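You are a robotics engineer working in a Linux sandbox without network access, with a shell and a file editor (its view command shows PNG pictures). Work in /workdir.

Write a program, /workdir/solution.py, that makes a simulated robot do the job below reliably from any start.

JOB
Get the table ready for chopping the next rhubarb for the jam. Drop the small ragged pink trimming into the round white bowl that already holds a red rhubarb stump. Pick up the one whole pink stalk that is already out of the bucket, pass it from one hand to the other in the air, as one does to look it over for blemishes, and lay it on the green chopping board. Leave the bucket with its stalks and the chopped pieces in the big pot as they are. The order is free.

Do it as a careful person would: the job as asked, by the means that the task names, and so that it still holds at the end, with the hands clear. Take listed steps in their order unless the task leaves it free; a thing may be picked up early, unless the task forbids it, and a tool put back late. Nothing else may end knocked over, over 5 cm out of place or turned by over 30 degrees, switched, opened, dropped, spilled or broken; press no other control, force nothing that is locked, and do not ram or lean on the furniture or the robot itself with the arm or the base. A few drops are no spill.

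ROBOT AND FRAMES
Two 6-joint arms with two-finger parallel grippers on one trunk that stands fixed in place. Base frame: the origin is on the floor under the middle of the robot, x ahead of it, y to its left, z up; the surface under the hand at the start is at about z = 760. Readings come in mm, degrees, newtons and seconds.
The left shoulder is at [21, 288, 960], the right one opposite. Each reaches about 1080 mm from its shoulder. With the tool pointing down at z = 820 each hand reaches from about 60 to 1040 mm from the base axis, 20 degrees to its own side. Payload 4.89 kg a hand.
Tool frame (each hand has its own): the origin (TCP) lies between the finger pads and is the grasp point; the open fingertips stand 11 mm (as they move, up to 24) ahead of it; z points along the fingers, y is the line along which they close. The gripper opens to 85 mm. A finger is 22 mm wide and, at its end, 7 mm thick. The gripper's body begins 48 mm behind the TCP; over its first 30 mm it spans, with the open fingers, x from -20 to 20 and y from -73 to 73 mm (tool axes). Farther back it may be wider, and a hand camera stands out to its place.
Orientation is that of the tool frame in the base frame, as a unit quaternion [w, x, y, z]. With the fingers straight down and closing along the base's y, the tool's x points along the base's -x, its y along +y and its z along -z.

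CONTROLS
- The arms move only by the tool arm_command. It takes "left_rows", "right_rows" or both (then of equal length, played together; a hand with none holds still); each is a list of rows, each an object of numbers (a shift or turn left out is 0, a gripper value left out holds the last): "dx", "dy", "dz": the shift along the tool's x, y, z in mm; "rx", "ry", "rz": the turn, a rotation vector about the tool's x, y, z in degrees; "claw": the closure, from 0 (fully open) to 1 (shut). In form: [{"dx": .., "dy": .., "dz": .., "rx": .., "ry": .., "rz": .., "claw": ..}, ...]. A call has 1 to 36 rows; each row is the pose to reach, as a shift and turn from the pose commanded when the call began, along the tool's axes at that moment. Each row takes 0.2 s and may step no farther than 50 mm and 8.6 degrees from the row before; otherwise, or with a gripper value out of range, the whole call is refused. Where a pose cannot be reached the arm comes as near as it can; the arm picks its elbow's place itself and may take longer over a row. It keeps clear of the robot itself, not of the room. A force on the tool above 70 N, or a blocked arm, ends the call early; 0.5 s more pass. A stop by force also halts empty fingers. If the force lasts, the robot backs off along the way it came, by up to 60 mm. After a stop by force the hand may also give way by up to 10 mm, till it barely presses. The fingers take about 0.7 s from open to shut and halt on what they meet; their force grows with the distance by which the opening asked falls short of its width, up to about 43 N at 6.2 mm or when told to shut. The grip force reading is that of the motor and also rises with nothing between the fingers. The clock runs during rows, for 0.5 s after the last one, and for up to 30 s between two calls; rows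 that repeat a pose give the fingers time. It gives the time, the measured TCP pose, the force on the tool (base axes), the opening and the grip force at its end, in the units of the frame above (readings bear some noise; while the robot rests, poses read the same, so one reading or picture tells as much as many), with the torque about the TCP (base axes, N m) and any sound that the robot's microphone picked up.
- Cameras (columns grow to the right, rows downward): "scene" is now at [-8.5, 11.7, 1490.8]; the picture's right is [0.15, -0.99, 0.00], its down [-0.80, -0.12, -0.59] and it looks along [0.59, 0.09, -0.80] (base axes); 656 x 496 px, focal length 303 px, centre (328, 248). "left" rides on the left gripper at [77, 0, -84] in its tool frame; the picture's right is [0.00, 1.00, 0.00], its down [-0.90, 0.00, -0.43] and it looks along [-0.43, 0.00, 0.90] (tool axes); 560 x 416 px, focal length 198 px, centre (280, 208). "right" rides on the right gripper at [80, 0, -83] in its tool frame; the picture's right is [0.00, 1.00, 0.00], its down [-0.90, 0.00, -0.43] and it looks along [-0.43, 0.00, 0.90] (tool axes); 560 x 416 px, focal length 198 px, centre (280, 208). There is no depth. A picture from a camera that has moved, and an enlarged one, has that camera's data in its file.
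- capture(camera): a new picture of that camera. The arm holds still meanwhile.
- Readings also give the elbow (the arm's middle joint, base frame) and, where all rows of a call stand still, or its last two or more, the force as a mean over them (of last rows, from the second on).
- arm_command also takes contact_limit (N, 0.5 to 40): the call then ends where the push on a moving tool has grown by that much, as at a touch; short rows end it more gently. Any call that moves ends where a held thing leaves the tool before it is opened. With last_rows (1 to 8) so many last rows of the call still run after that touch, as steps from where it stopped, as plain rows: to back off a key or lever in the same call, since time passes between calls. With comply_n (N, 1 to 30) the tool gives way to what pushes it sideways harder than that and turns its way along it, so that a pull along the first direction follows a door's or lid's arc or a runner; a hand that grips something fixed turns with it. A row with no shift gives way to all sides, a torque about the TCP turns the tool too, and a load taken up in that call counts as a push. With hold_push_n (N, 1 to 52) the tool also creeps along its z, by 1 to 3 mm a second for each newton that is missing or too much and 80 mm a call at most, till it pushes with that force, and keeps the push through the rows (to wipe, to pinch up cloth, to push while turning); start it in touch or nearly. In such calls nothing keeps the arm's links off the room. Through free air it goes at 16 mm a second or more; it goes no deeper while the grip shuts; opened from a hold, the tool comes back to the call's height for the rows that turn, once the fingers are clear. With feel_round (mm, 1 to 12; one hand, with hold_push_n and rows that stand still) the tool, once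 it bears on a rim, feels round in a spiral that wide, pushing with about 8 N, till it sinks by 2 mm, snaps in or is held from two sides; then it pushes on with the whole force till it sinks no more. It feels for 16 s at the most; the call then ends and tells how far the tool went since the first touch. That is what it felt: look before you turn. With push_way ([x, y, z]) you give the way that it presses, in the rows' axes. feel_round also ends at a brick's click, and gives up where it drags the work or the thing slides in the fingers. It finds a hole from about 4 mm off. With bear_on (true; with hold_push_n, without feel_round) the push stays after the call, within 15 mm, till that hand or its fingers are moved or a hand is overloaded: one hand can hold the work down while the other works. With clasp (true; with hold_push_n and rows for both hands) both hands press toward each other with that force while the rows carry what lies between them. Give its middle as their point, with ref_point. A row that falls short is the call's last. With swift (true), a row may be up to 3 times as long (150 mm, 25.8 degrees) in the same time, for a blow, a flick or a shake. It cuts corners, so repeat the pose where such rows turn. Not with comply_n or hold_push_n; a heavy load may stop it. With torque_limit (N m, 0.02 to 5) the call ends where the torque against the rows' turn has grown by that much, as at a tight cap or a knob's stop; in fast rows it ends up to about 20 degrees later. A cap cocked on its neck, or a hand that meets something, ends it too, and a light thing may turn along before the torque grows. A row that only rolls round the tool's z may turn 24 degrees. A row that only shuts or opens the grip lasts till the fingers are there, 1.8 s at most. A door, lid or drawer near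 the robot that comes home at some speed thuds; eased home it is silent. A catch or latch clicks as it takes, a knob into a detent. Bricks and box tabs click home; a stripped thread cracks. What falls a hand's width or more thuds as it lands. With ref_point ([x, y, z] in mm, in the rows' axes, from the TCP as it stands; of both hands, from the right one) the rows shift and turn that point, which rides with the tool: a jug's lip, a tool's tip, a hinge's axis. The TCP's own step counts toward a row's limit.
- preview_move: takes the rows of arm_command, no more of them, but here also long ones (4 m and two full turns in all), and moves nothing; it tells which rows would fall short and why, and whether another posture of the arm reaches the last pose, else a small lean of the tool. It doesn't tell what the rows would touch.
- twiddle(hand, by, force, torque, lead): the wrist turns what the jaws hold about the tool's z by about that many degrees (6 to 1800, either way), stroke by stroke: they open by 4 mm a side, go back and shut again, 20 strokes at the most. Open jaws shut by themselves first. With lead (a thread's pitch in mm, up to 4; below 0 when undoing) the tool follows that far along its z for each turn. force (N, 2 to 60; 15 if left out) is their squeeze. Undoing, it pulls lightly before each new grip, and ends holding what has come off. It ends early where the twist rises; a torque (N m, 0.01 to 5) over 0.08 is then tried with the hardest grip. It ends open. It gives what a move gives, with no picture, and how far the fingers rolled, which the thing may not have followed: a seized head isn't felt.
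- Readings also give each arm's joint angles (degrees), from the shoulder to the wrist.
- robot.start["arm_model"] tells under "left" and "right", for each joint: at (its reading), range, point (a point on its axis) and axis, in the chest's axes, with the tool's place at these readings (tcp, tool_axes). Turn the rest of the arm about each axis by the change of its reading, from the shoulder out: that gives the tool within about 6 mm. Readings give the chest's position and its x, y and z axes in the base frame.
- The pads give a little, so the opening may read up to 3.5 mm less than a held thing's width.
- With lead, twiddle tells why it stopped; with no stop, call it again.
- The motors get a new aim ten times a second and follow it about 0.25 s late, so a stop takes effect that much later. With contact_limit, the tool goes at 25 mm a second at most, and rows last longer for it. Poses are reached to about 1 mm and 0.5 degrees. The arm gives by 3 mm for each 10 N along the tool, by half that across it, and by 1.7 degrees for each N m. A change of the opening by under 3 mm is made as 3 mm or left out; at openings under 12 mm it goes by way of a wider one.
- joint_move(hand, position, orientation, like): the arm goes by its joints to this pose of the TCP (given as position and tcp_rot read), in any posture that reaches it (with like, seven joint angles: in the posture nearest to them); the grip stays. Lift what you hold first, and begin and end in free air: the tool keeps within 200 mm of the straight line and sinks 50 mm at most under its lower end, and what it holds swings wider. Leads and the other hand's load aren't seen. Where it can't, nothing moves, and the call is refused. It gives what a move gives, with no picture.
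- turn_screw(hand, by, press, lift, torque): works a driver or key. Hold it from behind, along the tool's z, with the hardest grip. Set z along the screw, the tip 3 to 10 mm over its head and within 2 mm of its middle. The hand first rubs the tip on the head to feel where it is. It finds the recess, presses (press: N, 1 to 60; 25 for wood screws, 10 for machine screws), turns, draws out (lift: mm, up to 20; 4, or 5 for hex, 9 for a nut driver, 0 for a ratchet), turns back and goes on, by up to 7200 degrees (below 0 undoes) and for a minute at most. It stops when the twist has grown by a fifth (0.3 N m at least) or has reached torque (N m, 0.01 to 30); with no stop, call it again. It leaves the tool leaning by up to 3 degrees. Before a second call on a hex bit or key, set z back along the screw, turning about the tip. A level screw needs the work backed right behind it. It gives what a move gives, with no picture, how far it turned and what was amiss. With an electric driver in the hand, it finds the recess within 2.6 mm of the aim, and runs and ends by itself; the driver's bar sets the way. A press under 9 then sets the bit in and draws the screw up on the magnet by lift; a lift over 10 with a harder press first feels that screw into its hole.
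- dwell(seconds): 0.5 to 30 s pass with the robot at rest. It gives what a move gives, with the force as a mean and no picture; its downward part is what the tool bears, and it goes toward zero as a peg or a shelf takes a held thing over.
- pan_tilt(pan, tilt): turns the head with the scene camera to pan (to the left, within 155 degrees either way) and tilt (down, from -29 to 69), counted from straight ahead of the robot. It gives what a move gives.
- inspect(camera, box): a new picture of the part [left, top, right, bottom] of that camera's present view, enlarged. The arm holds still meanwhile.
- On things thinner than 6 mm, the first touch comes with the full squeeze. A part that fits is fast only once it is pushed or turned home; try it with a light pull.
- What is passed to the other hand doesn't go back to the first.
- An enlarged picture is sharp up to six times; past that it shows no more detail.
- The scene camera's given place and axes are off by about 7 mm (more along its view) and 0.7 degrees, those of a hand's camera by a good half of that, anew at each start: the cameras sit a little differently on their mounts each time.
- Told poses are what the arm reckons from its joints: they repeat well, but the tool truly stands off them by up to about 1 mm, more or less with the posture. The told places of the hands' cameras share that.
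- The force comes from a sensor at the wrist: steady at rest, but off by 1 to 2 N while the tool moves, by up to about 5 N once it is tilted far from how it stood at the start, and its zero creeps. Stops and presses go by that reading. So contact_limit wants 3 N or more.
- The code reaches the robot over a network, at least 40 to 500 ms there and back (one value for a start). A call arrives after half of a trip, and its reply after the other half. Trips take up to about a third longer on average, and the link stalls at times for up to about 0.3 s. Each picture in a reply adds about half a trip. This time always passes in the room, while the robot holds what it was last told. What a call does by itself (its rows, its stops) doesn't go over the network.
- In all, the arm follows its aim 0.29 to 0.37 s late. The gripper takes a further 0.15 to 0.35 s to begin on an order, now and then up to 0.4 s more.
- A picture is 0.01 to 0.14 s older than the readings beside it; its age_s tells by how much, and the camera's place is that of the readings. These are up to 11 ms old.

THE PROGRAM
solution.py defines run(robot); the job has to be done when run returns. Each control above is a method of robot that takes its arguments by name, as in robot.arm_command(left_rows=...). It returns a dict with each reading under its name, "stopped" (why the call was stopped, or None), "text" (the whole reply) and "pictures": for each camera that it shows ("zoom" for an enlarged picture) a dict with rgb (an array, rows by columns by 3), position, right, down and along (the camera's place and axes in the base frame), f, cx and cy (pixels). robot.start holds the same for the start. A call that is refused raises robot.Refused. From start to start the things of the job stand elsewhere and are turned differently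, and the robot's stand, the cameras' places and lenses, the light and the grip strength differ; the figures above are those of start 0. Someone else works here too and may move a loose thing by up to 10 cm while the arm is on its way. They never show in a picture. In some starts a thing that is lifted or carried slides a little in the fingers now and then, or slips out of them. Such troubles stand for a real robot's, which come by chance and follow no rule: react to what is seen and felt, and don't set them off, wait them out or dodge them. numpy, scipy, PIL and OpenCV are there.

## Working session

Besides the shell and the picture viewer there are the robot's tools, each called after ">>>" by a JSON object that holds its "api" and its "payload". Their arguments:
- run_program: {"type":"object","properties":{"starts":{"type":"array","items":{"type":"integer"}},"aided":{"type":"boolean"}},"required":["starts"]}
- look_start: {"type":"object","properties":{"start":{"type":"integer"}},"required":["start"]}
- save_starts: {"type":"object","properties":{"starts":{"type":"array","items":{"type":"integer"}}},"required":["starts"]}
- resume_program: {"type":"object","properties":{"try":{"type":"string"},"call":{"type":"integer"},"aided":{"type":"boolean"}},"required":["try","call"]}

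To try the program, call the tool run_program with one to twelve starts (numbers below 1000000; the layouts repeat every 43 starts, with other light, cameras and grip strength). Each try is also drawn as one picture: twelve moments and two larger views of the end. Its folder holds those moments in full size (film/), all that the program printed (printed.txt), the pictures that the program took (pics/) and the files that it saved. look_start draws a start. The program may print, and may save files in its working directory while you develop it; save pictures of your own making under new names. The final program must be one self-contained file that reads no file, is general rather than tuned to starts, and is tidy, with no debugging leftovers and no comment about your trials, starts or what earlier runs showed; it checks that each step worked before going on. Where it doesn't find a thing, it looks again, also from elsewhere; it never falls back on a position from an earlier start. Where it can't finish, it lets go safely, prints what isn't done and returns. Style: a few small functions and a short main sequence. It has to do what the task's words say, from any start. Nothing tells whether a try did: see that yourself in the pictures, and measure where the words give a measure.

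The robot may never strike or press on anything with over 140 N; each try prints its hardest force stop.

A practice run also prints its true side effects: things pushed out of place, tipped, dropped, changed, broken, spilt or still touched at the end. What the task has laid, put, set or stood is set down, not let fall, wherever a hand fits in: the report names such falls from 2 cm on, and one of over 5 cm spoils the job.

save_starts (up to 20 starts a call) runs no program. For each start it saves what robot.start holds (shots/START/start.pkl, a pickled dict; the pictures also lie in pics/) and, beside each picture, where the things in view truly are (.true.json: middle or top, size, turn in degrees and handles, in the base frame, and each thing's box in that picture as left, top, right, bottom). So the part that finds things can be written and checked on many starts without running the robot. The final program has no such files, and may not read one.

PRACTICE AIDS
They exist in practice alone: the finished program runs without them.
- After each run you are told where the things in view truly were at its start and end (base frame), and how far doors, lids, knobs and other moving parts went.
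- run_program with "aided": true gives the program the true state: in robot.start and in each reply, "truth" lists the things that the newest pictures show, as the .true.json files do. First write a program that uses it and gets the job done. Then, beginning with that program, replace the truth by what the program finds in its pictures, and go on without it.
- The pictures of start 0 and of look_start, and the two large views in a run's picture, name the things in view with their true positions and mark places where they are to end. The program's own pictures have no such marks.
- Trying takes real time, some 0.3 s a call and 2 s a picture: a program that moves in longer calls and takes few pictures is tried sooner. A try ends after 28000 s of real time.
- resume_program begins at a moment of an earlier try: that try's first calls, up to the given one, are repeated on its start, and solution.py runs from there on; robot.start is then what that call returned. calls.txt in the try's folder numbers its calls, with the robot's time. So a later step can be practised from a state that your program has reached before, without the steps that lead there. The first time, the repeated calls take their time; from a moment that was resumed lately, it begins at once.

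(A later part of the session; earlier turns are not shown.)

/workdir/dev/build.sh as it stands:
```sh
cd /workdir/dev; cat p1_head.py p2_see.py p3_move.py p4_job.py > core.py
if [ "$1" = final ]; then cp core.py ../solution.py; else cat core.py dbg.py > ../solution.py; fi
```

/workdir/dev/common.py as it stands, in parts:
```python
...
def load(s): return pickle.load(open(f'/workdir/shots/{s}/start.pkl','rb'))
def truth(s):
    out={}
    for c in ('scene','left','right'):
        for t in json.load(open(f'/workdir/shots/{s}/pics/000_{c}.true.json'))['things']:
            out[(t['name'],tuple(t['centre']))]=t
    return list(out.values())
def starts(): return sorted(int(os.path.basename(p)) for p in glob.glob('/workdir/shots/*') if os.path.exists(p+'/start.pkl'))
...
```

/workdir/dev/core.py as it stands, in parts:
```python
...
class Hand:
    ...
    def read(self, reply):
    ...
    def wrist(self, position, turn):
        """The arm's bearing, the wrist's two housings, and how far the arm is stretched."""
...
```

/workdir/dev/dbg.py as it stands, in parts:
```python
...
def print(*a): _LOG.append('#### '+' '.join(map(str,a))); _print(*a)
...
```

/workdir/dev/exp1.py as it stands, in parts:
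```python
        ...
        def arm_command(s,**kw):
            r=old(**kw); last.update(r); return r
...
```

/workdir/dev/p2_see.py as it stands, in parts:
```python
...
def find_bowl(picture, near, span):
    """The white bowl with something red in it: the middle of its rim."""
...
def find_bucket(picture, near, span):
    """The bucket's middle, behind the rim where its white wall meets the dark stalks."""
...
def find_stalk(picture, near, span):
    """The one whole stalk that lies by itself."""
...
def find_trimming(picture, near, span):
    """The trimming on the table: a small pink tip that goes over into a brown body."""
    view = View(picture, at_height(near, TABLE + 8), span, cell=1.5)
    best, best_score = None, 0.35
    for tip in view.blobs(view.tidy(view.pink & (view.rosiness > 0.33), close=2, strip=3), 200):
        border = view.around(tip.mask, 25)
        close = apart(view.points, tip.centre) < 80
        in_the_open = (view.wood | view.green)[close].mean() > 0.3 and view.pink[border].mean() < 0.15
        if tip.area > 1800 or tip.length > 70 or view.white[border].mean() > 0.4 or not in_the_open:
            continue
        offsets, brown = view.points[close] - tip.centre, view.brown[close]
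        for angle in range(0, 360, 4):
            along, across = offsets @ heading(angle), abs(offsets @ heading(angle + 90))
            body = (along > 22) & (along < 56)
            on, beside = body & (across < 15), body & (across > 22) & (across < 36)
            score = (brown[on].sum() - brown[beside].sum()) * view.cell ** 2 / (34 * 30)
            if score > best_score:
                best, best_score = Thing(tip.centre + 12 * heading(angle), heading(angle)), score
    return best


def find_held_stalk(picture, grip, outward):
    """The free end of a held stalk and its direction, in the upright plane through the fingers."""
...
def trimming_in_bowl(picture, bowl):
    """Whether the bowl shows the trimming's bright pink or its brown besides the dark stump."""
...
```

View /workdir/v/a.png

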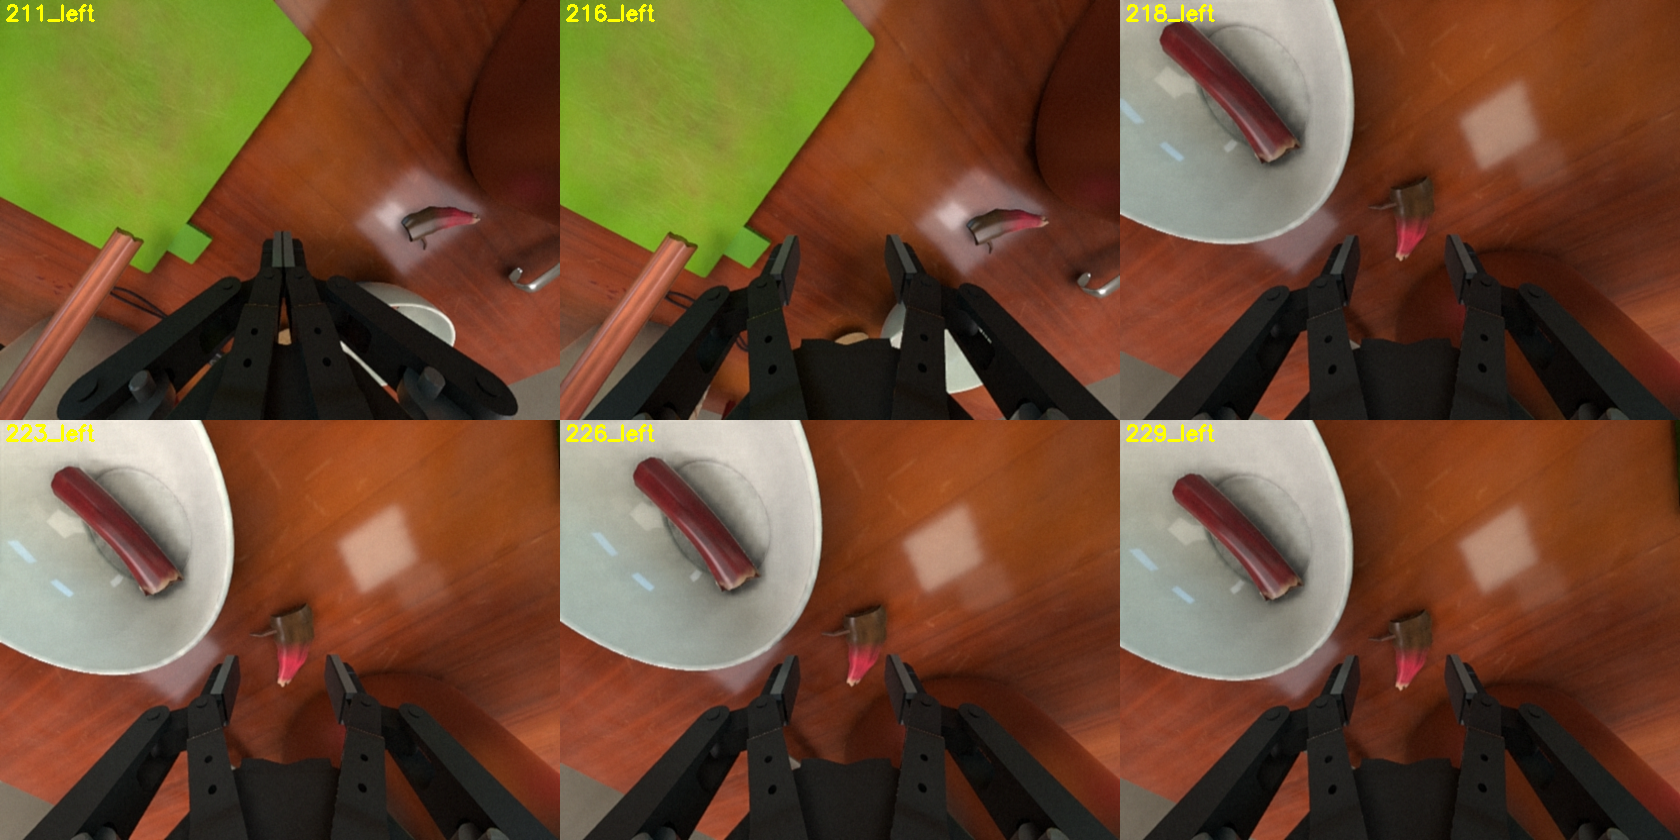

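```bash
cd /workdir/dev; cat > t.py <<'E'
from common import *
exec(open('core.py').read())
np.set_printoptions(precision=1,suppress=True,linewidth=200)
st=load(0)
class R: start=st
for side in ('left','right'):
    m=st['arm_model'][side]; print(side,{k:np.array(v) for k,v in m.items()})
    h=Hand(R,side); print(h.base,h.wrist(h.position,h.rotation), st[side+'_elbow'])
E
python t.py
```

```text
left {'at': array([ 16.4,   7.8,   0. ,  92.7, 100.5,  90. ,  16.4]), 'range': array([[-170.,  170.],
       [ -95.,  112.],
       [   0.,    0.],
       [   2.,  164.],
       [ -66.,  273.],
       [-170.,  170.],
       [-175.,  175.]]), 'point': array([[ 60. , 420. ,   0. ],
       [ 21. , 287.6,   0. ],
       [ 21. , 287.6,   0. ],
       [113.5, 396.9, 421.1],
       [483.1, 287.9, 349.6],
       [447.2, 166.1, 349.6],
       [543.2, 137.8, 249.6]]), 'axis': array([[ 0. ,  0. , -1. ],
       [ 0.3,  1. ,  0. ],
       [ 0. ,  0. ,  0. ],
       [ 0.3,  1. ,  0. ],
       [-0.3, -1. ,  0. ],
       [ 1. , -0.3,  0. ],
       [-0. , -0. ,  1. ]]), 'slides': array([False, False, False, False, False, False, False]), 'tcp': array([543.2, 137.9, 107.5]), 'tool_axes': array([[-1.,  0., -0.],
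       [ 0.,  1.,  0.],
       [ 0.,  0., -1.]])}
[ 59.9 420.1 960. ] (np.float64(-16.41759521622015), array([ 543.2,  138. , 1309.6]), array([ 447.3,  166.3, 1309.6]), np.float64(564.5867789548876)) [113.0, 397.1, 1381.0]
right {'at': array([ 5.5,  6.1,  0. , 82.9, 89. , 90. ,  5.5]), 'range': array([[-170.,  170.],
       [ -95.,  112.],
       [   0.,    0.],
       [   2.,  164.],
       [ -66.,  273.],
       [-170.,  170.],
       [-175.,  175.]]), 'point': array([[  60. , -420. ,    0. ],
       [  46.8, -282.6,    0. ],
       [  46.8, -282.6,    0. ],
       [ 104.4, -408.7,  422.6],
       [ 494.5, -371.1,  429.2],
       [ 482.3, -244.6,  429.2],
       [ 581.8, -235.1,  329.2]]), 'axis': array([[ 0. ,  0. ,  1. ],
       [-0.1,  1. ,  0. ],
       [ 0. ,  0. ,  0. ],
       [-0.1,  1. ,  0. ],
       [ 0.1, -1. ,  0. ],
       [-1. , -0.1,  0. ],
       [-0. , -0. , -1. ]]), 'slides': array([False, False, False, False, False, False, False]), 'tcp': array([ 581.8, -235.2,  187.1]), 'tool_axes': array([[-1.,  0.,  0.],
       [ 0.,  1., -0.],
       [-0., -0., -1.]])}
[  59.9 -419.9  960. ] (np.float64(5.481630869954612), array([ 581.8, -235.2, 1389.1]), array([ 482.3, -244.8, 1389.1]), np.float64(612.5627309290321)) [104.0, -409.1, 1383.2]
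```

View /workdir/runs/008_start4/film.png

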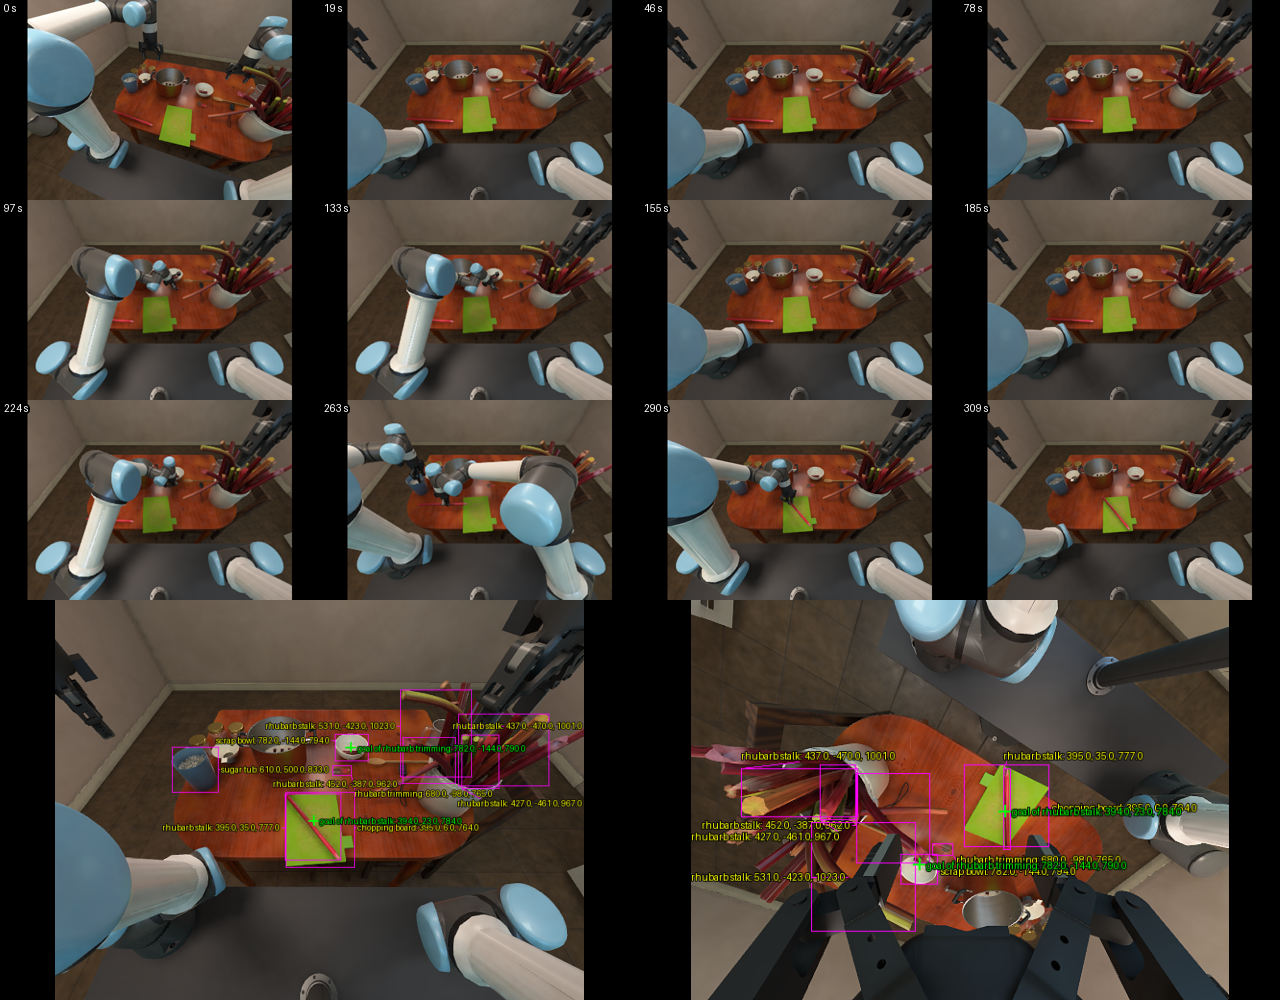

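```bash
cd /workdir/dev; cat > p1_head.py <<'E'
"""Drop the rhubarb trimming into the scrap bowl, then pass the loose stalk from
the right hand to the left in the air and lay it on the chopping board.

Lengths are in mm and angles in degrees, in the base frame unless said otherwise.
"""
from collections import namedtuple
from itertools import product

import cv2
import numpy as np
from scipy import ndimage
from scipy.spatial.transform import Rotation

TABLE = 760.0
UP = np.array([0.0, 0.0, 1.0])

# Sizes of the things.
STALK_LENGTH = 340.0
BOARD_LENGTH, BOARD_WIDTH, BOARD_HEIGHT = 298.0, 205.0, 8.0
BOWL_RADIUS, BOWL_HEIGHT = 75.0, 68.0
POT_RADIUS, POT_HEIGHT, POT_HANDLE = 116.0, 160.0, 55.0
BUCKET_RADIUS, BUCKET_HEIGHT = 125.0, 220.0
STALKS_REACH = 420.0            # the wrists keep this far from the bucket's middle if they can

# The robot.
FULL_GAP, EMPTY_GAP = 85.0, 0.5
WRIST_BACK, WRIST_ASIDE, WRIST_LINK = 242.0, 134.0, 100.0
EASY_STRETCH, EASY_ROLL = 785.0, 150.0

# Heights of the TCP.
OVER_STALKS, OVER_POT, OVER_BOWL, OVER_BOARD = TABLE + 560, TABLE + 230, TABLE + 160, TABLE + 110

OPEN_GAP = 58.0
GRIP_OFFSET = {"right": 45.0, "left": 55.0}     # from the stalk's middle
GRIP_LEAN = {"right": 0, "left": -15}           # outward, to leave room for the other hand
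TRIES = 6

Thing = namedtuple("Thing", "centre axis")      # axis: unit vector along its length
Blob = namedtuple("Blob", "centre axis length width area mask")
Plan = namedtuple("Plan", "position pose gap")


class Trouble(Exception):
    """A step did not work out."""


def heading(angle):
    return np.array([np.cos(np.radians(angle)), np.sin(np.radians(angle)), 0.0])


def bearing(vector):
    return np.degrees(np.arctan2(vector[1], vector[0]))


def at_height(point, z):
    return np.array([point[0], point[1], z])


def level(vector):
    """The horizontal unit vector in the direction of this one."""
    return heading(bearing(vector))


def apart(a, b):
    """Horizontal distance."""
    return np.linalg.norm(np.subtract(a, b)[..., :2], axis=-1)


def alike(a, b, distance, angle):
    """Whether two sightings of a long thing agree."""
    return apart(a.centre, b.centre) < distance and abs(a.axis @ b.axis) > np.cos(np.radians(angle))


E
cat > p3_move.py <<'E'
# ---------------------------------------------------------------- moving

def attitude(yaw, lean=0.0, toward=None):
    """Fingers down, the camera behind as the hand faces yaw, the wrist leaning ahead or toward a bearing."""
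    return np.r_[yaw, lean * heading(yaw if toward is None else toward)[:2]]


def turned(pose, yaw):
    """The attitude turned about the upright to this yaw."""
    return attitude(yaw, np.linalg.norm(pose[1:]), bearing(pose[1:]) + yaw - pose[0])


def swing(a, b):
    """The turn between two attitudes."""
    return abs(a[0] - b[0]) + np.linalg.norm(a[1:] - b[1:])


def rotation(pose):
    """The tool's orientation for an attitude."""
    lean = Rotation.from_rotvec([-pose[2], pose[1], 0], degrees=True)
    return lean * Rotation.from_euler("ZY", [pose[0], 180], degrees=True)


def backed_off(plan, distance):
    """The TCP's place this far before the planned one, along the fingers."""
    return plan.position - distance * rotation(plan.pose).apply(UP)


def tips_ahead(gap):
    """How far the fingertips stand ahead of the TCP."""
    return np.sqrt(57.5 ** 2 - (gap / 2 - 5.5) ** 2) - 33


def touching(point, surface, pose, gap):
    """The plan that sets the fingertips on a level surface, about this point."""
    fingers = rotation(pose).apply(UP)
    tips = at_height(point, surface + 11 * np.linalg.norm(fingers[:2]))
    return Plan(tips - tips_ahead(gap) * fingers, pose, gap)


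class Hand:
    def __init__(self, robot, side):
        self.robot, self.side = robot, side
        self.sign = 1 if side == "left" else -1
        self.base = np.add(robot.start["chest position"], robot.start["arm_model"][side]["point"][0])
        self.attitude = np.zeros(3)
        self.holding = None
        self.read(robot.start)

    def read(self, reply):
        self.position = np.array(reply[self.side + "_position"], float)
        self.rotation = Rotation.from_quat(np.roll(reply[self.side + "_tcp_rot"], -1))
        self.gap = reply[self.side + "_finger_gap"]
        wrist = -self.rotation.apply(UP)
        lean = np.degrees(np.arccos(min(wrist[2], 1.0))) * level(wrist)[:2]
        yaw = (rotation(np.r_[0, lean]).inv() * self.rotation).as_rotvec(degrees=True)[2]
        self.attitude = np.r_[self.attitude[0] - (self.attitude[0] + yaw + 180) % 360 + 180, lean]

    def command(self, rows, **options):
        """Send rows and tell whether they were stopped; a load that is lost is trouble."""
        reply = self.robot.arm_command(**{self.side + "_rows": rows}, **options)
        self.read(reply)
        if self.holding and (self.gap < EMPTY_GAP or "left the tool" in str(reply["stopped"])):
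            lost, self.holding = self.holding, None
            raise Trouble(f"the {lost} slipped out of the {self.side} hand")
        return bool(reply["stopped"])

    def rows(self, position, pose, shares):
        inverse, rows = self.rotation.inv(), []
        for share in shares:
            shift = inverse.apply(share * (position - self.position))
            turn = inverse * rotation(self.attitude + share * (pose - self.attitude))
            values = np.r_[shift, turn.as_rotvec(degrees=True)].tolist()
            rows.append(dict(zip(("dx", "dy", "dz", "rx", "ry", "rz"), values)))
        return rows

    def move(self, position, pose=None, gap=None):
        """A straight move through free air that starts and ends softly."""
        pose = self.attitude if pose is None else pose
        step = 18 if self.holding else 30
        count = 2 + int(max(np.linalg.norm(position - self.position) / step, swing(pose, self.attitude) / 5))
        if count > 35:
            self.move((self.position + position) / 2, (self.attitude + pose) / 2, gap)
            return self.move(position, pose)
        t = np.minimum(np.arange(1, count + 2) / count, 1)
        rows = self.rows(position, pose, t * t * (3 - 2 * t))
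        if gap is not None:
            rows[0]["claw"] = 1 - gap / FULL_GAP
        if self.command(rows) or np.linalg.norm(position - self.position) > 25:
            raise Trouble(f"the {self.side} hand could not finish a move")

    def feel(self, position, force=4.0):
        """Creep toward a position; tells whether something was touched first."""
        count = min(36, 1 + int(np.linalg.norm(position - self.position) / 4))
        return self.command(self.rows(position, self.attitude, np.arange(1, count + 1) / count), contact_limit=force)

    def land(self, position, force=4.0, slack=14):
        """Feel down to the surface on which the TCP would stand at this position."""
        self.feel(position - 6 * UP, force)
        if self.position[2] > position[2] + slack:
            raise Trouble(f"something is in the way under the {self.side} hand")

    def drag(self, shift):
        """Slide along the table, pressing lightly on what is under the fingertips."""
        rows = self.rows(self.position + shift, self.attitude, np.linspace(0, 1, 16))
        self.command(rows, hold_push_n=6, push_way=self.rotation.inv().apply(-UP).tolist())

    def grip(self, name, thinnest, widest):
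        self.command([{"claw": 1.0}])
        if not thinnest < self.gap < widest:
            self.release()
            raise Trouble(f"the {self.side} hand did not get hold of the {name}")
        self.holding = name

    def release(self):
        self.holding = None
        self.command([{"claw": max(0.0, 1 - max(48, self.gap + 15) / FULL_GAP)}])

    def look(self):
        return self.robot.capture(camera=self.side)["pictures"][self.side]

    def body(self, position, pose, gap):
        """Balls (x, y, z, radius) that cover the hand, camera and wrist; the arm's stretch and the wrist's roll."""
        turn = rotation(pose)
        fingers = turn.apply(UP)
        outer = position - WRIST_BACK * fingers
        offset = np.degrees(np.arcsin(min(1.0, WRIST_ASIDE / apart(outer, self.base))))
        azimuth = bearing(outer - self.base) + self.sign * offset
        link = np.cross(fingers, heading(azimuth + 90))
        inner = outer - WRIST_LINK * link / np.linalg.norm(link)
        forearm = inner + self.sign * WRIST_ASIDE * heading(azimuth + 90)
        stretch = np.hypot((inner - self.base) @ heading(azimuth), inner[2] - self.base[2])
        finger = [(gap / 2 + 2, 12, 9), (gap / 2 + 10, -10, 13), (gap / 2 + 20, -30, 13),
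                  (44 + gap / 6, -55, 14), (44 + gap / 6, -78, 14)]
        hand = np.array([(0, side * y, z, r) for y, z, r in finger for side in (-1, 1)]
                        + [(0, 0, z, 42) for z in (-105, -150, -195)] + [(55, 0, -115, 15), (85, 0, -95, 24)])
        wrist = [np.r_[joint, 62] for joint in (outer, inner, (inner + forearm) / 2, forearm)]
        return np.vstack([np.c_[position + turn.apply(hand[:, :3]), hand[:, 3]], wrist]), stretch, pose[0] - azimuth


def room_to_bowl(balls, bowl):
    rounding = np.clip((balls[:, 2] + balls[:, 3] - TABLE + 10) / (BOWL_HEIGHT + 10), 0, 1) ** 0.35
    aside = np.maximum(apart(balls, bowl) - BOWL_RADIUS * rounding, 0)
    return (np.hypot(aside, np.maximum(balls[:, 2] - bowl[2], 0)) - balls[:, 3]).min()


def room_to_pot(balls, pot):
    handle = POT_HANDLE * (balls[:, 2] + balls[:, 3] > pot[2] - 50)
    aside = np.maximum(apart(balls, pot) - POT_RADIUS - handle, 0)
    return (np.hypot(aside, np.maximum(balls[:, 2] - pot[2], 0)) - balls[:, 3]).min()


def strain(hand, plan, bowl, pot, bucket):
    """How awkward a plan and its approach are: near things, near the bucket's stalks, or near the arm's limits."""
    balls, stretch, roll = hand.body(*plan)
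    way = np.vstack([balls - np.r_[rotation(plan.pose).apply(d * UP), 0] for d in (0, 35, 70, 105)])
    room = min(room_to_pot(way, pot), np.inf if bowl is None else room_to_bowl(way, bowl))
    too_near = np.maximum(STALKS_REACH - apart(balls[-5:-2], bucket), 0)
    return (0.1 * max(0.0, 18 - room) ** 2 + 0.002 * (too_near ** 2).sum()
            + 0.1 * max(0.0, stretch - EASY_STRETCH) ** 2 + 0.5 * max(0.0, abs(roll) - EASY_ROLL) ** 2)


E
cat > p4_job.py <<'E'
# ---------------------------------------------------------------- the workplace

class Kitchen:
    """Both hands, the head camera, and what has been seen to stand in the way."""

    def __init__(self, robot):
        self.robot = robot
        self.left, self.right = Hand(robot, "left"), Hand(robot, "right")
        self.head_error = np.zeros(3)
        self.bowl = self.pot = self.bucket = None
        self.stalk_passed = False

    def glance(self, finder, box=None):
        """Look over the table, or closer at a part of the view, with the head."""
        if box is None:
            picture = self.robot.capture(camera="scene")["pictures"]["scene"]
        else:
            picture = self.robot.inspect(camera="scene", box=box)["pictures"]["zoom"]
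        return finder(dict(picture, position=picture["position"] + self.head_error), [600, 0], (950, 1600))

    def search(self, finder, name):
        """Look with the head, then closer with the head, then from above with the left hand if both are free."""
        found = None
        for box in (None, [180, 110, 476, 334], [40, 150, 336, 374], [320, 110, 616, 334]):
            if found is None:
                found = self.glance(finder, box)
        if found is None and not self.left.holding and not self.right.holding:
            for x, y in ((450, 420), (480, 220), (520, 20), (700, -30)):
                if found is None:
                    self.left.move(np.array([x, y, OVER_POT + 50]), attitude(-90), gap=FULL_GAP)
                    found = finder(self.left.look(), [x, y - 100], (900, 900))
            self.park(self.left)
        if found is None:
            raise Trouble(f"the {name} is not to be seen")
        return found

    def correct_head(self, from_head, from_hand):
        """A hand's camera close by is truer than the head's; a large difference means that the thing moved."""
        shift = at_height(from_hand - from_head, 0)
        if np.linalg.norm(self.head_error + shift) < 32:
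            self.head_error, self.bowl, self.pot = self.head_error + shift, self.bowl + shift, self.pot + shift

    def best(self, hand, options, avoid_bowl=True):
        """Of (cost, plan) pairs, the plan whose cost and strain are least."""
        bowl = self.bowl if avoid_bowl else None
        return min(options, key=lambda o: o[0] + strain(hand, o[1], bowl, self.pot, self.bucket))[1]

    def park(self, hand):
        """Go up and out of the head's view, keeping away from the bucket."""
        if hand.position[2] < OVER_BOARD:
            hand.move(hand.position - hand.rotation.apply((OVER_BOARD + 10 - hand.position[2]) * UP))
        if hand.position[2] < OVER_POT - 10:
            inward = level(hand.base - hand.position) if hand is self.left else np.zeros(3)
            hand.move(at_height(hand.position + 50 * inward, OVER_POT))
        if hand is self.left:
            hand.move(np.array([400, 480, OVER_POT + 210]), attitude(-45), gap=FULL_GAP)
        elif hand.position[1] > -200 or hand.position[2] < OVER_STALKS - 20:
            hand.move(at_height(np.minimum(hand.position[:2], [600, 100]), OVER_STALKS), gap=FULL_GAP)
            hand.move(np.array([250, -250, OVER_STALKS]), attitude(30))

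    def let_go(self):
        """Set down whatever is held and park both hands."""
        for hand in sorted((self.left, self.right), key=lambda h: bool(h.holding)):
            if hand.holding:
                hand.feel(at_height(hand.position, TABLE + 15), force=6)
                hand.release()
            self.park(hand)


def clear_the_view(kitchen):
    """Draw the right hand away from among the bucket's stalks and park both hands."""
    right = kitchen.right
    kitchen.park(kitchen.left)
    kitchen.robot.pan_tilt(pan=0, tilt=55)
    seen = [kitchen.glance(find_bucket), find_bucket(right.look(), right.position - [0, 200, 0], (700, 600))]
    seen = sorted((b for b in seen if b is not None), key=lambda b: apart(b, right.position))
    away = level(right.position - seen[0]) if seen else heading(90)
    right.feel(right.position + 50 * level(away * [2, 1, 0]), force=5)
    right.move(right.position + 130 * level(away * [0.5, 1, 0]) + 70 * UP)
    kitchen.park(right)


def survey(kitchen):
    """Find what the hands have to keep clear of."""
    kitchen.bucket = kitchen.search(find_bucket, "bucket")
    kitchen.pot = kitchen.search(find_pot, "pot")
    kitchen.bowl = kitchen.search(find_bowl, "bowl")


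# ---------------------------------------------------------------- the trimming

def plan_trimming(kitchen, trimming):
    """A grip across the pink end or, where the open fingers have no room, shut fingertips on its back."""
    hand, options = kitchen.left, []
    for half_turns, skew, lean in product(range(-2, 3), (0, -12, 12), range(-10, 30, 5)):
        pose = attitude(bearing(trimming.axis) + 180 * half_turns + skew, lean, bearing(trimming.axis) + skew)
        cost = 0.02 * skew ** 2 + 0.01 * (lean - 3) ** 2 + 0.4 * max(0, -lean)
        options.append((cost, touching(trimming.centre, TABLE, pose, OPEN_GAP)))
    for yaw, lean, toward in product(range(-180, 136, 45), (8, 20, 32), range(0, 360, 45)):
        plan = touching(trimming.centre + 18 * trimming.axis, TABLE + 3, attitude(yaw, lean, toward), 0)
        options.append((14 + 0.005 * lean ** 2, plan))
    return kitchen.best(hand, [(cost + 0.015 * swing(plan.pose, hand.attitude), plan) for cost, plan in options])


def close_in(kitchen, trimming):
    """Come down to the trimming, looking again on the way; returns the plan as last corrected."""
    hand = kitchen.left
    plan = plan_trimming(kitchen, trimming)
    hand.move(at_height(plan.position + 150 * level(hand.base - plan.position), OVER_POT), plan.pose, plan.gap)
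    for look in range(TRIES):
        hand.move(backed_off(plan, 105), plan.pose, plan.gap)
        picture = hand.look()
        seen, bowl = find_trimming(picture, trimming.centre, (320, 320)), find_bowl(picture, kitchen.bowl, (420, 420))
        if seen is None:
            raise Trouble("the trimming is no longer where it was seen")
        if look == 0:
            kitchen.correct_head(trimming.centre, seen.centre)
        kitchen.bowl = kitchen.bowl if bowl is None else bowl
        trimming, plan = seen, plan_trimming(kitchen, seen)
        if swing(plan.pose, hand.attitude) < 25 and np.linalg.norm(backed_off(plan, 105) - hand.position) < 35:
            break
        hand.move(at_height(hand.position + 80 * level(hand.base - hand.position), OVER_POT))
        hand.move(hand.position, plan.pose, plan.gap)
    hand.move(backed_off(plan, 45), plan.pose, plan.gap)
    seen = find_trimming(hand.look(), trimming.centre, (240, 240))
    if seen is None and not plan.gap:
        return plan
    if seen is None or not alike(seen, trimming, 15, 20):
        raise Trouble("the trimming is no longer where it was seen")
    return plan._replace(position=plan.position + seen.centre - trimming.centre)


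def way_out(kitchen, point):
    """The direction from a point toward the robot and away from the things near it."""
    things = ((kitchen.bowl, BOWL_RADIUS), (kitchen.pot, POT_RADIUS + POT_HANDLE), (kitchen.bucket, 2 * BUCKET_RADIUS))
    pushes = [level(point - middle) / max(apart(point, middle) - radius, 25) ** 2 for middle, radius in things]
    return level(sum(pushes) + level(-point) / 100 ** 2)


def pick_trimming(kitchen, trimming):
    """Take up the trimming, first drawing it into the open if need be; returns its middle in the tool frame."""
    hand = kitchen.left
    for _ in range(TRIES):
        plan = close_in(kitchen, trimming)
        hand.feel(backed_off(plan, 14))
        hand.land(plan.position)
        if plan.gap:
            break
        hand.drag(60 * way_out(kitchen, trimming.centre))
        kitchen.park(hand)
        trimming = kitchen.search(find_trimming, "trimming")
    else:
        raise Trouble("there is no room to take the trimming")
    hand.move(hand.position + (tips_ahead(30) - tips_ahead(OPEN_GAP) - 1) * UP)
    hand.grip("trimming", 2.5, 45)
    middle = hand.rotation.inv().apply(11 * trimming.axis) + 18 * UP
    hand.move(hand.position - hand.rotation.apply(90 * UP))
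    hand.move(at_height(hand.position, OVER_BOWL))
    return middle


def plan_drop(kitchen, middle):
    """The plan that brings this point of the left tool just under the bowl's rim."""
    hand, options = kitchen.left, []
    for turn, lean, side in product(range(-135, 136, 45), range(0, 45, 5), (0, -25, -50)):
        pose = attitude(hand.attitude[0] + turn, lean, bearing(hand.base - kitchen.bowl) + side)
        position = kitchen.bowl - 14 * UP - rotation(pose).apply(middle)
        stretch = hand.body(at_height(position, OVER_BOWL), pose, 0)[1]
        cost = 0.03 * abs(turn) + 0.006 * lean ** 2 + 0.1 * max(0.0, stretch - EASY_STRETCH) ** 2
        options.append((cost, Plan(position, pose, 48)))
    return kitchen.best(hand, options, avoid_bowl=False)


def reach_over_bowl(kitchen, middle):
    """Hold the left hand over the bowl, as a second look confirms; returns the plan for the drop."""
    hand = kitchen.left
    for _ in range(TRIES):
        plan, aim = plan_drop(kitchen, middle), kitchen.bowl
        hand.move(at_height(plan.position, OVER_BOWL), plan.pose)
        seen = find_bowl(hand.look(), aim, (450, 450))
        if seen is None:
            hand.move(at_height(hand.position + 80 * level(hand.base - aim), OVER_POT))
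            hand.move(np.array([420, 200, OVER_POT]))
            seen = kitchen.search(find_bowl, "bowl")
            hand.move(at_height(seen + 120 * level(hand.base - seen), OVER_POT))
            hand.move(at_height(plan.position, OVER_BOWL))
        kitchen.bowl = seen
        if apart(seen, aim) < 25:
            return plan._replace(position=plan.position + seen - aim)
    raise Trouble("the hand does not get over the bowl")


def drop_trimming(kitchen, middle):
    hand = kitchen.left
    for _ in range(TRIES):
        plan = reach_over_bowl(kitchen, middle)
        hand.move(at_height(plan.position, OVER_BOWL - 15))
        hand.feel(plan.position, force=3)
        arrived = hand.position[2] < plan.position[2] + 30
        if arrived:
            hand.release()
        hand.move(at_height(hand.position, OVER_BOWL))
        if arrived:
            return
    raise Trouble("the hand does not get into the bowl")


def trimming_step(kitchen):
    hand = kitchen.left
    survey(kitchen)
    trimming = kitchen.glance(find_trimming)
    if trimming is None:
        hand.move(at_height(kitchen.bowl + 160 * level(hand.base - kitchen.bowl), OVER_POT + 30))
        reach_over_bowl(kitchen, np.zeros(3))
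    else:
        drop_trimming(kitchen, pick_trimming(kitchen, trimming))
    picture = hand.look()
    kitchen.park(hand)
    if not trimming_in_bowl(picture, kitchen.bowl):
        trimming = find_trimming(picture, kitchen.bowl, (500, 500)) or kitchen.search(find_trimming, "trimming")
        drop_trimming(kitchen, pick_trimming(kitchen, trimming))
        raise Trouble("the trimming was not in the bowl")


# ---------------------------------------------------------------- the stalk

def plan_stalk_grip(kitchen, hand, stalk):
    """Take the stalk a little off its middle, toward the hand's own side, with the camera outward."""
    outward = stalk.axis * (hand.sign if stalk.axis[1] > 0 else -hand.sign)
    point = stalk.centre + GRIP_OFFSET[hand.side] * outward
    return kitchen.best(hand, [(-lean, touching(point, TABLE, attitude(bearing(-outward), lean), OPEN_GAP))
                               for lean in range(GRIP_LEAN[hand.side], -35, -5)])


def pick_stalk(kitchen, hand):
    stalk = kitchen.search(find_stalk, "stalk")
    plan = plan_stalk_grip(kitchen, hand, stalk)
    if hand is kitchen.right:
        hand.move(np.array([330, 100, OVER_STALKS]), plan.pose)
    hand.move(at_height(plan.position + 40 * level(hand.base - plan.position), OVER_POT), plan.pose)
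    for _ in range(TRIES):
        hand.move(at_height(plan.position, OVER_BOWL), plan.pose + attitude(plan.pose[0], -GRIP_LEAN[hand.side]) * [0, 1, 1])
        last, stalk = stalk, find_stalk(hand.look(), stalk.centre, (640, 640))
        if stalk is None:
            raise Trouble("the stalk is no longer where it was seen")
        plan = plan_stalk_grip(kitchen, hand, stalk)
        if alike(stalk, last, 20, 6):
            break
    hand.move(plan.position + 35 * UP, plan.pose, plan.gap)
    hand.land(plan.position, slack=13)
    hand.move(hand.position + (tips_ahead(20) - tips_ahead(OPEN_GAP) + 1) * UP)
    hand.grip("stalk", 8, 32)
    hand.move(at_height(hand.position, OVER_BOARD))


def hand_over(kitchen, board):
    """The left hand looks the stalk over and takes it; returns how far from its middle."""
    left, right = kitchen.left, kitchen.right
    y = np.clip(right.position[1], board.centre[1] + 260, 220)
    right.move(np.array([board.centre[0] + 10, y, OVER_BOARD]), turned(right.attitude, 90))
    outward = heading(right.attitude[0])
    left.move(right.position + [120, 165, 125], attitude(-90), gap=OPEN_GAP)
    stalk = find_held_stalk(left.look(), right.position, outward)
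    if stalk is None:
        raise Trouble("the stalk in the right hand is not to be seen")
    offset = max(GRIP_OFFSET["left"], (right.position - stalk.centre) @ stalk.axis + 95)
    if offset > 95:
        raise Trouble("the right hand holds the stalk too far along")
    pitch = np.degrees(np.arcsin(stalk.axis[2]))
    yaw, lean = bearing(-outward), np.clip(GRIP_LEAN["left"] + pitch, -35, -10)
    plan = Plan(stalk.centre + offset * stalk.axis, attitude(yaw, lean), OPEN_GAP)
    left.move(backed_off(plan, 100), plan.pose)
    left.move(backed_off(plan, 45))
    if left.feel(backed_off(plan, 12)):
        raise Trouble("the left hand bumped the stalk")
    left.grip("stalk", 8, 32)
    right.release()
    right.move(right.position - right.rotation.apply(70 * UP))
    left.move(left.position, attitude(yaw, lean - pitch))
    kitchen.stalk_passed = True
    kitchen.park(right)
    return offset


def plan_laying(kitchen, board, offset):
    """Lay the stalk along the diagonal that keeps it and the hand farthest from the bucket."""
    slant = np.degrees(np.arctan2(BOARD_WIDTH - 20, BOARD_LENGTH - 12))
    outward = max((heading(bearing(board.axis) + a) for a in (slant, -slant, 180 + slant, 180 - slant)),
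                  key=lambda d: apart(board.centre + offset * d, kitchen.bucket)
                  + 2 * apart(board.centre + np.outer([-1, 1], d) * STALK_LENGTH / 2, kitchen.bucket).min())
    pose = turned(kitchen.left.attitude, (bearing(-outward) + 225) % 360 - 225)
    return touching(board.centre + offset * outward, board.centre[2], pose, 20)


def lay_stalk(kitchen, offset):
    hand = kitchen.left
    board = kitchen.search(find_board, "board")
    for _ in range(TRIES):
        plan = plan_laying(kitchen, board, offset)
        hand.move(plan.position + 50 * UP, plan.pose)
        last, board = board, kitchen.glance(find_board)
        if board is None or alike(board, last, 15, 8):
            break
    hand.move(plan.position + 30 * UP)
    hand.land(plan.position, force=6, slack=20)
    hand.release()


def stalk_on_board(kitchen):
    stalk, board = kitchen.search(find_stalk, "stalk"), kitchen.search(find_board, "board")
    ends = stalk.centre - board.centre + np.outer([-1, 1], stalk.axis) * STALK_LENGTH / 2
    across = np.cross(UP, board.axis)
    return abs(ends @ board.axis).max() < BOARD_LENGTH / 2 + 35 and abs(ends @ across).max() < BOARD_WIDTH / 2 + 35


def stalk_step(kitchen):
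    survey(kitchen)
    if kitchen.stalk_passed:
        pick_stalk(kitchen, kitchen.left)
        offset = GRIP_OFFSET["left"]
    else:
        board = kitchen.search(find_board, "board")
        pick_stalk(kitchen, kitchen.right)
        offset = hand_over(kitchen, board)
    lay_stalk(kitchen, offset)
    kitchen.park(kitchen.left)
    if not stalk_on_board(kitchen):
        raise Trouble("the stalk does not lie well on the board")


# ---------------------------------------------------------------- the job

def persist(kitchen, step):
    """Run a step until it has worked; tells whether it did."""
    for _ in range(TRIES):
        try:
            step(kitchen)
            return True
        except (Trouble, kitchen.robot.Refused) as trouble:
            print(f"starting over: {trouble}")
        try:
            kitchen.let_go()
        except (Trouble, kitchen.robot.Refused) as trouble:
            print(f"while letting go: {trouble}")
    return False


def run(robot):
    kitchen = Kitchen(robot)
    ready = persist(kitchen, clear_the_view)
    for step, name in ((trimming_step, "the trimming into the bowl"), (stalk_step, "the stalk onto the board")):
        print(f"{'done' if ready and persist(kitchen, step) else 'not done'}: {name}")
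E
python - <<'E'
s=open('p2_see.py').read()
s=s.replace("Thing(tip.centre + 12 * heading(angle), heading(angle))","Thing(tip.centre, heading(angle))")
s=s.replace('"""The trimming on the table: a small pink tip that goes over into a brown body."""','"""The trimming on the table: the middle of its small pink end, and the way to its brown body."""')
open('p2_see.py','w').write(s)
E
bash build.sh
cat > t.py <<'E'
from common import *
exec(open('core.py').read())
import time
np.set_printoptions(precision=0,suppress=True,linewidth=200)
st=load(0)
class R: start=st
k=Kitchen(R); k.left.attitude=attitude(-45)
b,s_,r=k.left.body(np.array([622,-134,800.]),np.array([-68,-11,28.]),58); print('contact case',room_to_pot(b,np.array([713,174,920.])))
b,s_,r=k.left.body(np.array([646,-114,785.]),np.array([-52,-15,20.]),58); print('free case',room_to_pot(b,np.array([713,174,920.])))
for s in starts():
    o=offset(s); t=[t for t in truth(s) if 'trimm' in t['name']][0]
    k.bowl=o+[710,-130,828]; k.pot=o+[663,174,920]; k.bucket=o+[445,-500,980]
    ax=heading(t['yaw']+90); T=Thing(np.array(t['centre'])+10*ax-6*heading(t['yaw']+180),-ax)
    k.left.attitude=attitude(-45); t0=time.time(); p=plan_trimming(k,T); dt=time.time()-t0
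    b,st_,r=k.left.body(*p)
    k.left.attitude=p.pose; d=plan_drop(k,np.array([11,0,18.])); b2,st2,r2=k.left.body(*d)
    print(s,t['centre'],t['yaw'],'|',p.pose,p.gap,'strain %.0f bowl %.0f pot %.0f stretch %.0f roll %.0f'%(strain(k.left,p,k.bowl,k.pot,k.bucket),room_to_bowl(b,k.bowl),room_to_pot(b,k.pot),st_,r),'| drop',d.pose,'%.0f pot %.0f str %.0f'%(strain(k.left,d,None,k.pot,k.bucket),room_to_pot(b2,k.pot),k.left.body(at_height(d.position,OVER_BOWL),d.pose,0)[1]),'%.1fs'%dt)
E
python t.py
```

```text
Traceback (most recent call last):
  File "/workdir/dev/t.py", line 8, in <module>
    b,s_,r=k.left.body(np.array([622,-134,800.]),np.array([-68,-11,28.]),58); print('contact case',room_to_pot(b,np.array([713,174,920.])))
                                                                                                   ~~~~~~~~~~~^^^^^^^^^^^^^^^^^^^^^^^^^^^^
  File "<string>", line 404, in room_to_pot
  File "<string>", line 66, in apart
ValueError: operands could not be broadcast together with shapes (19,4) (3,) 
```

```bash
cd /workdir/dev; sed -i 's/return np.linalg.norm(np.subtract(a, b)\[..., :2\], axis=-1)/return np.linalg.norm(np.asarray(a)[..., :2] - np.asarray(b)[..., :2], axis=-1)/' p1_head.py; bash build.sh; python t.py
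```

```text
contact case -13.416921192873701
free case -16.98630106784003
0 [566.0, -58.0, 765.0] -83.0 | [ 7. -0. -0.] 58.0 strain 0 bowl 39 pot 21 stretch 598 roll 39 | drop [7. 0. 5.] 0 pot 63 str 760 0.1s
1 [561.0, -212.0, 765.0] 90.0 | [-180.    5.   -0.] 58.0 strain 7 bowl 16 pot 46 stretch 702 roll -139 | drop [-180.   -4.    3.] 0 pot 63 str 768 0.1s
2 [665.0, -115.0, 765.0] -88.0 | [ 2. -0. -0.] 58.0 strain 0 bowl 44 pot 26 stretch 711 roll 34 | drop [  2. -20.  16.] 0 pot 29 str 769 0.1s
3 [613.0, -94.0, 765.0] -24.0 | [-126.   -6.   -8.] 58.0 strain 4 bowl 14 pot 21 stretch 655 roll -91 | drop [-126.   -4.    3.] 0 pot 57 str 782 0.1s
4 [634.0, -136.0, 765.0] 170.0 | [-45.   0.   8.] 0 strain 0 bowl 22 pot 39 stretch 656 roll -13 | drop [-45.  -8.   6.] 0 pot 46 str 769 0.1s
6 [561.0, -263.0, 765.0] 90.0 | [-180.    5.   -0.] 58.0 strain 7 bowl 16 pot 46 stretch 743 roll -136 | drop [-180.   -7.    7.] 0 pot 57 str 779 0.1s
7 [598.0, -92.0, 765.0] 5.0 | [-85.   0.  -5.] 58.0 strain 0 bowl 25 pot 20 stretch 648 roll -51 | drop [-85.  -8.   6.] 0 pot 25 str 765 0.1s
8 [661.0, -263.0, 765.0] 90.0 | [-180.    0.   -0.] 58.0 strain 13 bowl 23 pot 42 stretch 791 roll -140 | drop [-180.  -19.   16.] 0 pot 22 str 786 0.1s
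9 [675.0, -144.0, 765.0] -13.0 | [-45.   8.   0.] 0 strain 0 bowl 19 pot 56 stretch 766 roll -13 | drop [-45. -20.  16.] 0 pot 30 str 772 0.1s
10 [561.0, -212.0, 765.0] 90.0 | [-180.    5.   -0.] 58.0 strain 7 bowl 16 pot 46 stretch 702 roll -139 | drop [-180.   -4.    3.] 0 pot 63 str 768 0.1s
11 [611.0, -262.0, 765.0] 90.0 | [-180.    5.   -0.] 58.0 strain 7 bowl 16 pot 46 stretch 773 roll -139 | drop [-180.  -15.   14.] 0 pot 40 str 770 0.1s
12 [619.0, -126.0, 765.0] 97.0 | [-173.    5.    1.] 58.0 strain 1 bowl 16 pot 46 stretch 677 roll -140 | drop [-173.   -4.    3.] 0 pot 65 str 774 0.1s
13 [611.0, -86.0, 765.0] -19.0 | [-121.   -5.   -9.] 58.0 strain 5 bowl 14 pot 12 stretch 650 roll -86 | drop [-121.   -4.    3.] 0 pot 52 str 783 0.1s
14 [550.0, -134.0, 765.0] -174.0 | [-84.  -0.   0.] 58.0 strain 0 bowl 30 pot 28 stretch 635 roll -45 | drop [-84.  -4.   3.] 0 pot 31 str 784 0.1s
15 [611.0, -262.0, 765.0] 90.0 | [-180.    5.   -0.] 58.0 strain 7 bowl 16 pot 46 stretch 773 roll -139 | drop [-180.  -15.   14.] 0 pot 40 str 770 0.1s
16 [661.0, -163.0, 765.0] 90.0 | [-180.    5.   -0.] 58.0 strain 8 bowl 16 pot 48 stretch 735 roll -146 | drop [-135.  -12.    9.] 0 pot 51 str 773 0.1s
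17 [599.0, -147.0, 765.0] 175.0 | [-95.   0.   5.] 58.0 strain 0 bowl 28 pot 23 stretch 660 roll -59 | drop [-95. -11.  10.] 0 pot 20 str 772 0.1s
18 [676.0, -94.0, 765.0] -149.0 | [-59.  -3.   4.] 58.0 strain 0 bowl 20 pot 32 stretch 679 roll -29 | drop [-59. -12.   9.] 0 pot 30 str 784 0.1s
19 [560.0, -88.0, 765.0] -150.0 | [-60.  -0.   0.] 58.0 strain 0 bowl 30 pot 39 stretch 612 roll -25 | drop [-60.  -0.   0.] 0 pot 45 str 778 0.1s
20 [611.0, -262.0, 765.0] 90.0 | [-180.    5.   -0.] 58.0 strain 7 bowl 16 pot 46 stretch 773 roll -139 | drop [-180.  -15.   14.] 0 pot 40 str 770 0.1s
21 [658.0, -133.0, 765.0] 34.0 | [-56.   0.  -0.] 58.0 strain 0 bowl 51 pot 37 stretch 698 roll -23 | drop [-56. -20.  16.] 0 pot 24 str 771 0.1s
22 [611.0, -263.0, 765.0] 90.0 | [-180.    5.   -0.] 58.0 strain 7 bowl 16 pot 46 stretch 774 roll -139 | drop [-180.  -15.   14.] 0 pot 40 str 770 0.1s
23 [635.0, -189.0, 765.0] 179.0 | [-103.    2.   10.] 58.0 strain 6 bowl 14 pot 31 stretch 707 roll -68 | drop [-103.   -4.    3.] 0 pot 38 str 786 0.1s
24 [670.0, -76.0, 765.0] 128.0 | [38.  8.  6.] 58.0 strain 2 bowl 22 pot 35 stretch 681 roll 65 | drop [38. -7. 13.] 1 pot 51 str 784 0.1s
25 [561.0, -263.0, 765.0] 90.0 | [-180.    5.   -0.] 58.0 strain 7 bowl 16 pot 46 stretch 743 roll -136 | drop [-180.   -7.    7.] 0 pot 57 str 779 0.1s
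26 [581.0, -183.0, 765.0] -169.0 | [-45.   6.   6.] 0 strain 0 bowl 19 pot 48 stretch 677 roll -8 | drop [-45.  -4.   3.] 0 pot 50 str 787 0.1s
27 [635.0, -152.0, 765.0] -178.0 | [-45.   8.   0.] 0 strain 0 bowl 24 pot 49 stretch 722 roll -11 | drop [-45. -11.  10.] 0 pot 41 str 777 0.1s
28 [561.0, -262.0, 765.0] 90.0 | [-180.    5.   -0.] 58.0 strain 7 bowl 16 pot 46 stretch 742 roll -136 | drop [-180.   -7.    7.] 0 pot 57 str 779 0.1s
29 [569.0, -75.0, 765.0] 97.0 | [7. 0. 0.] 58.0 strain 0 bowl 57 pot 36 stretch 589 roll 40 | drop [7. 0. 5.] 0 pot 63 str 760 0.1s
30 [609.0, -88.0, 765.0] -148.0 | [-58.  -3.   4.] 58.0 strain 0 bowl 38 pot 32 stretch 624 roll -26 | drop [-58.  -8.   6.] 0 pot 35 str 768 0.1s
31 [666.0, -223.0, 765.0] 168.0 | [-114.    2.    5.] 58.0 strain 2 bowl 14 pot 34 stretch 768 roll -77 | drop [-159.  -19.   16.] 0 pot 24 str 789 0.1s
48 [618.0, -172.0, 765.0] 64.0 | [-26.   0.  -0.] 58.0 strain 0 bowl 63 pot 18 stretch 694 roll 11 | drop [-26. -15.  14.] 0 pot 46 str 787 0.1s
```

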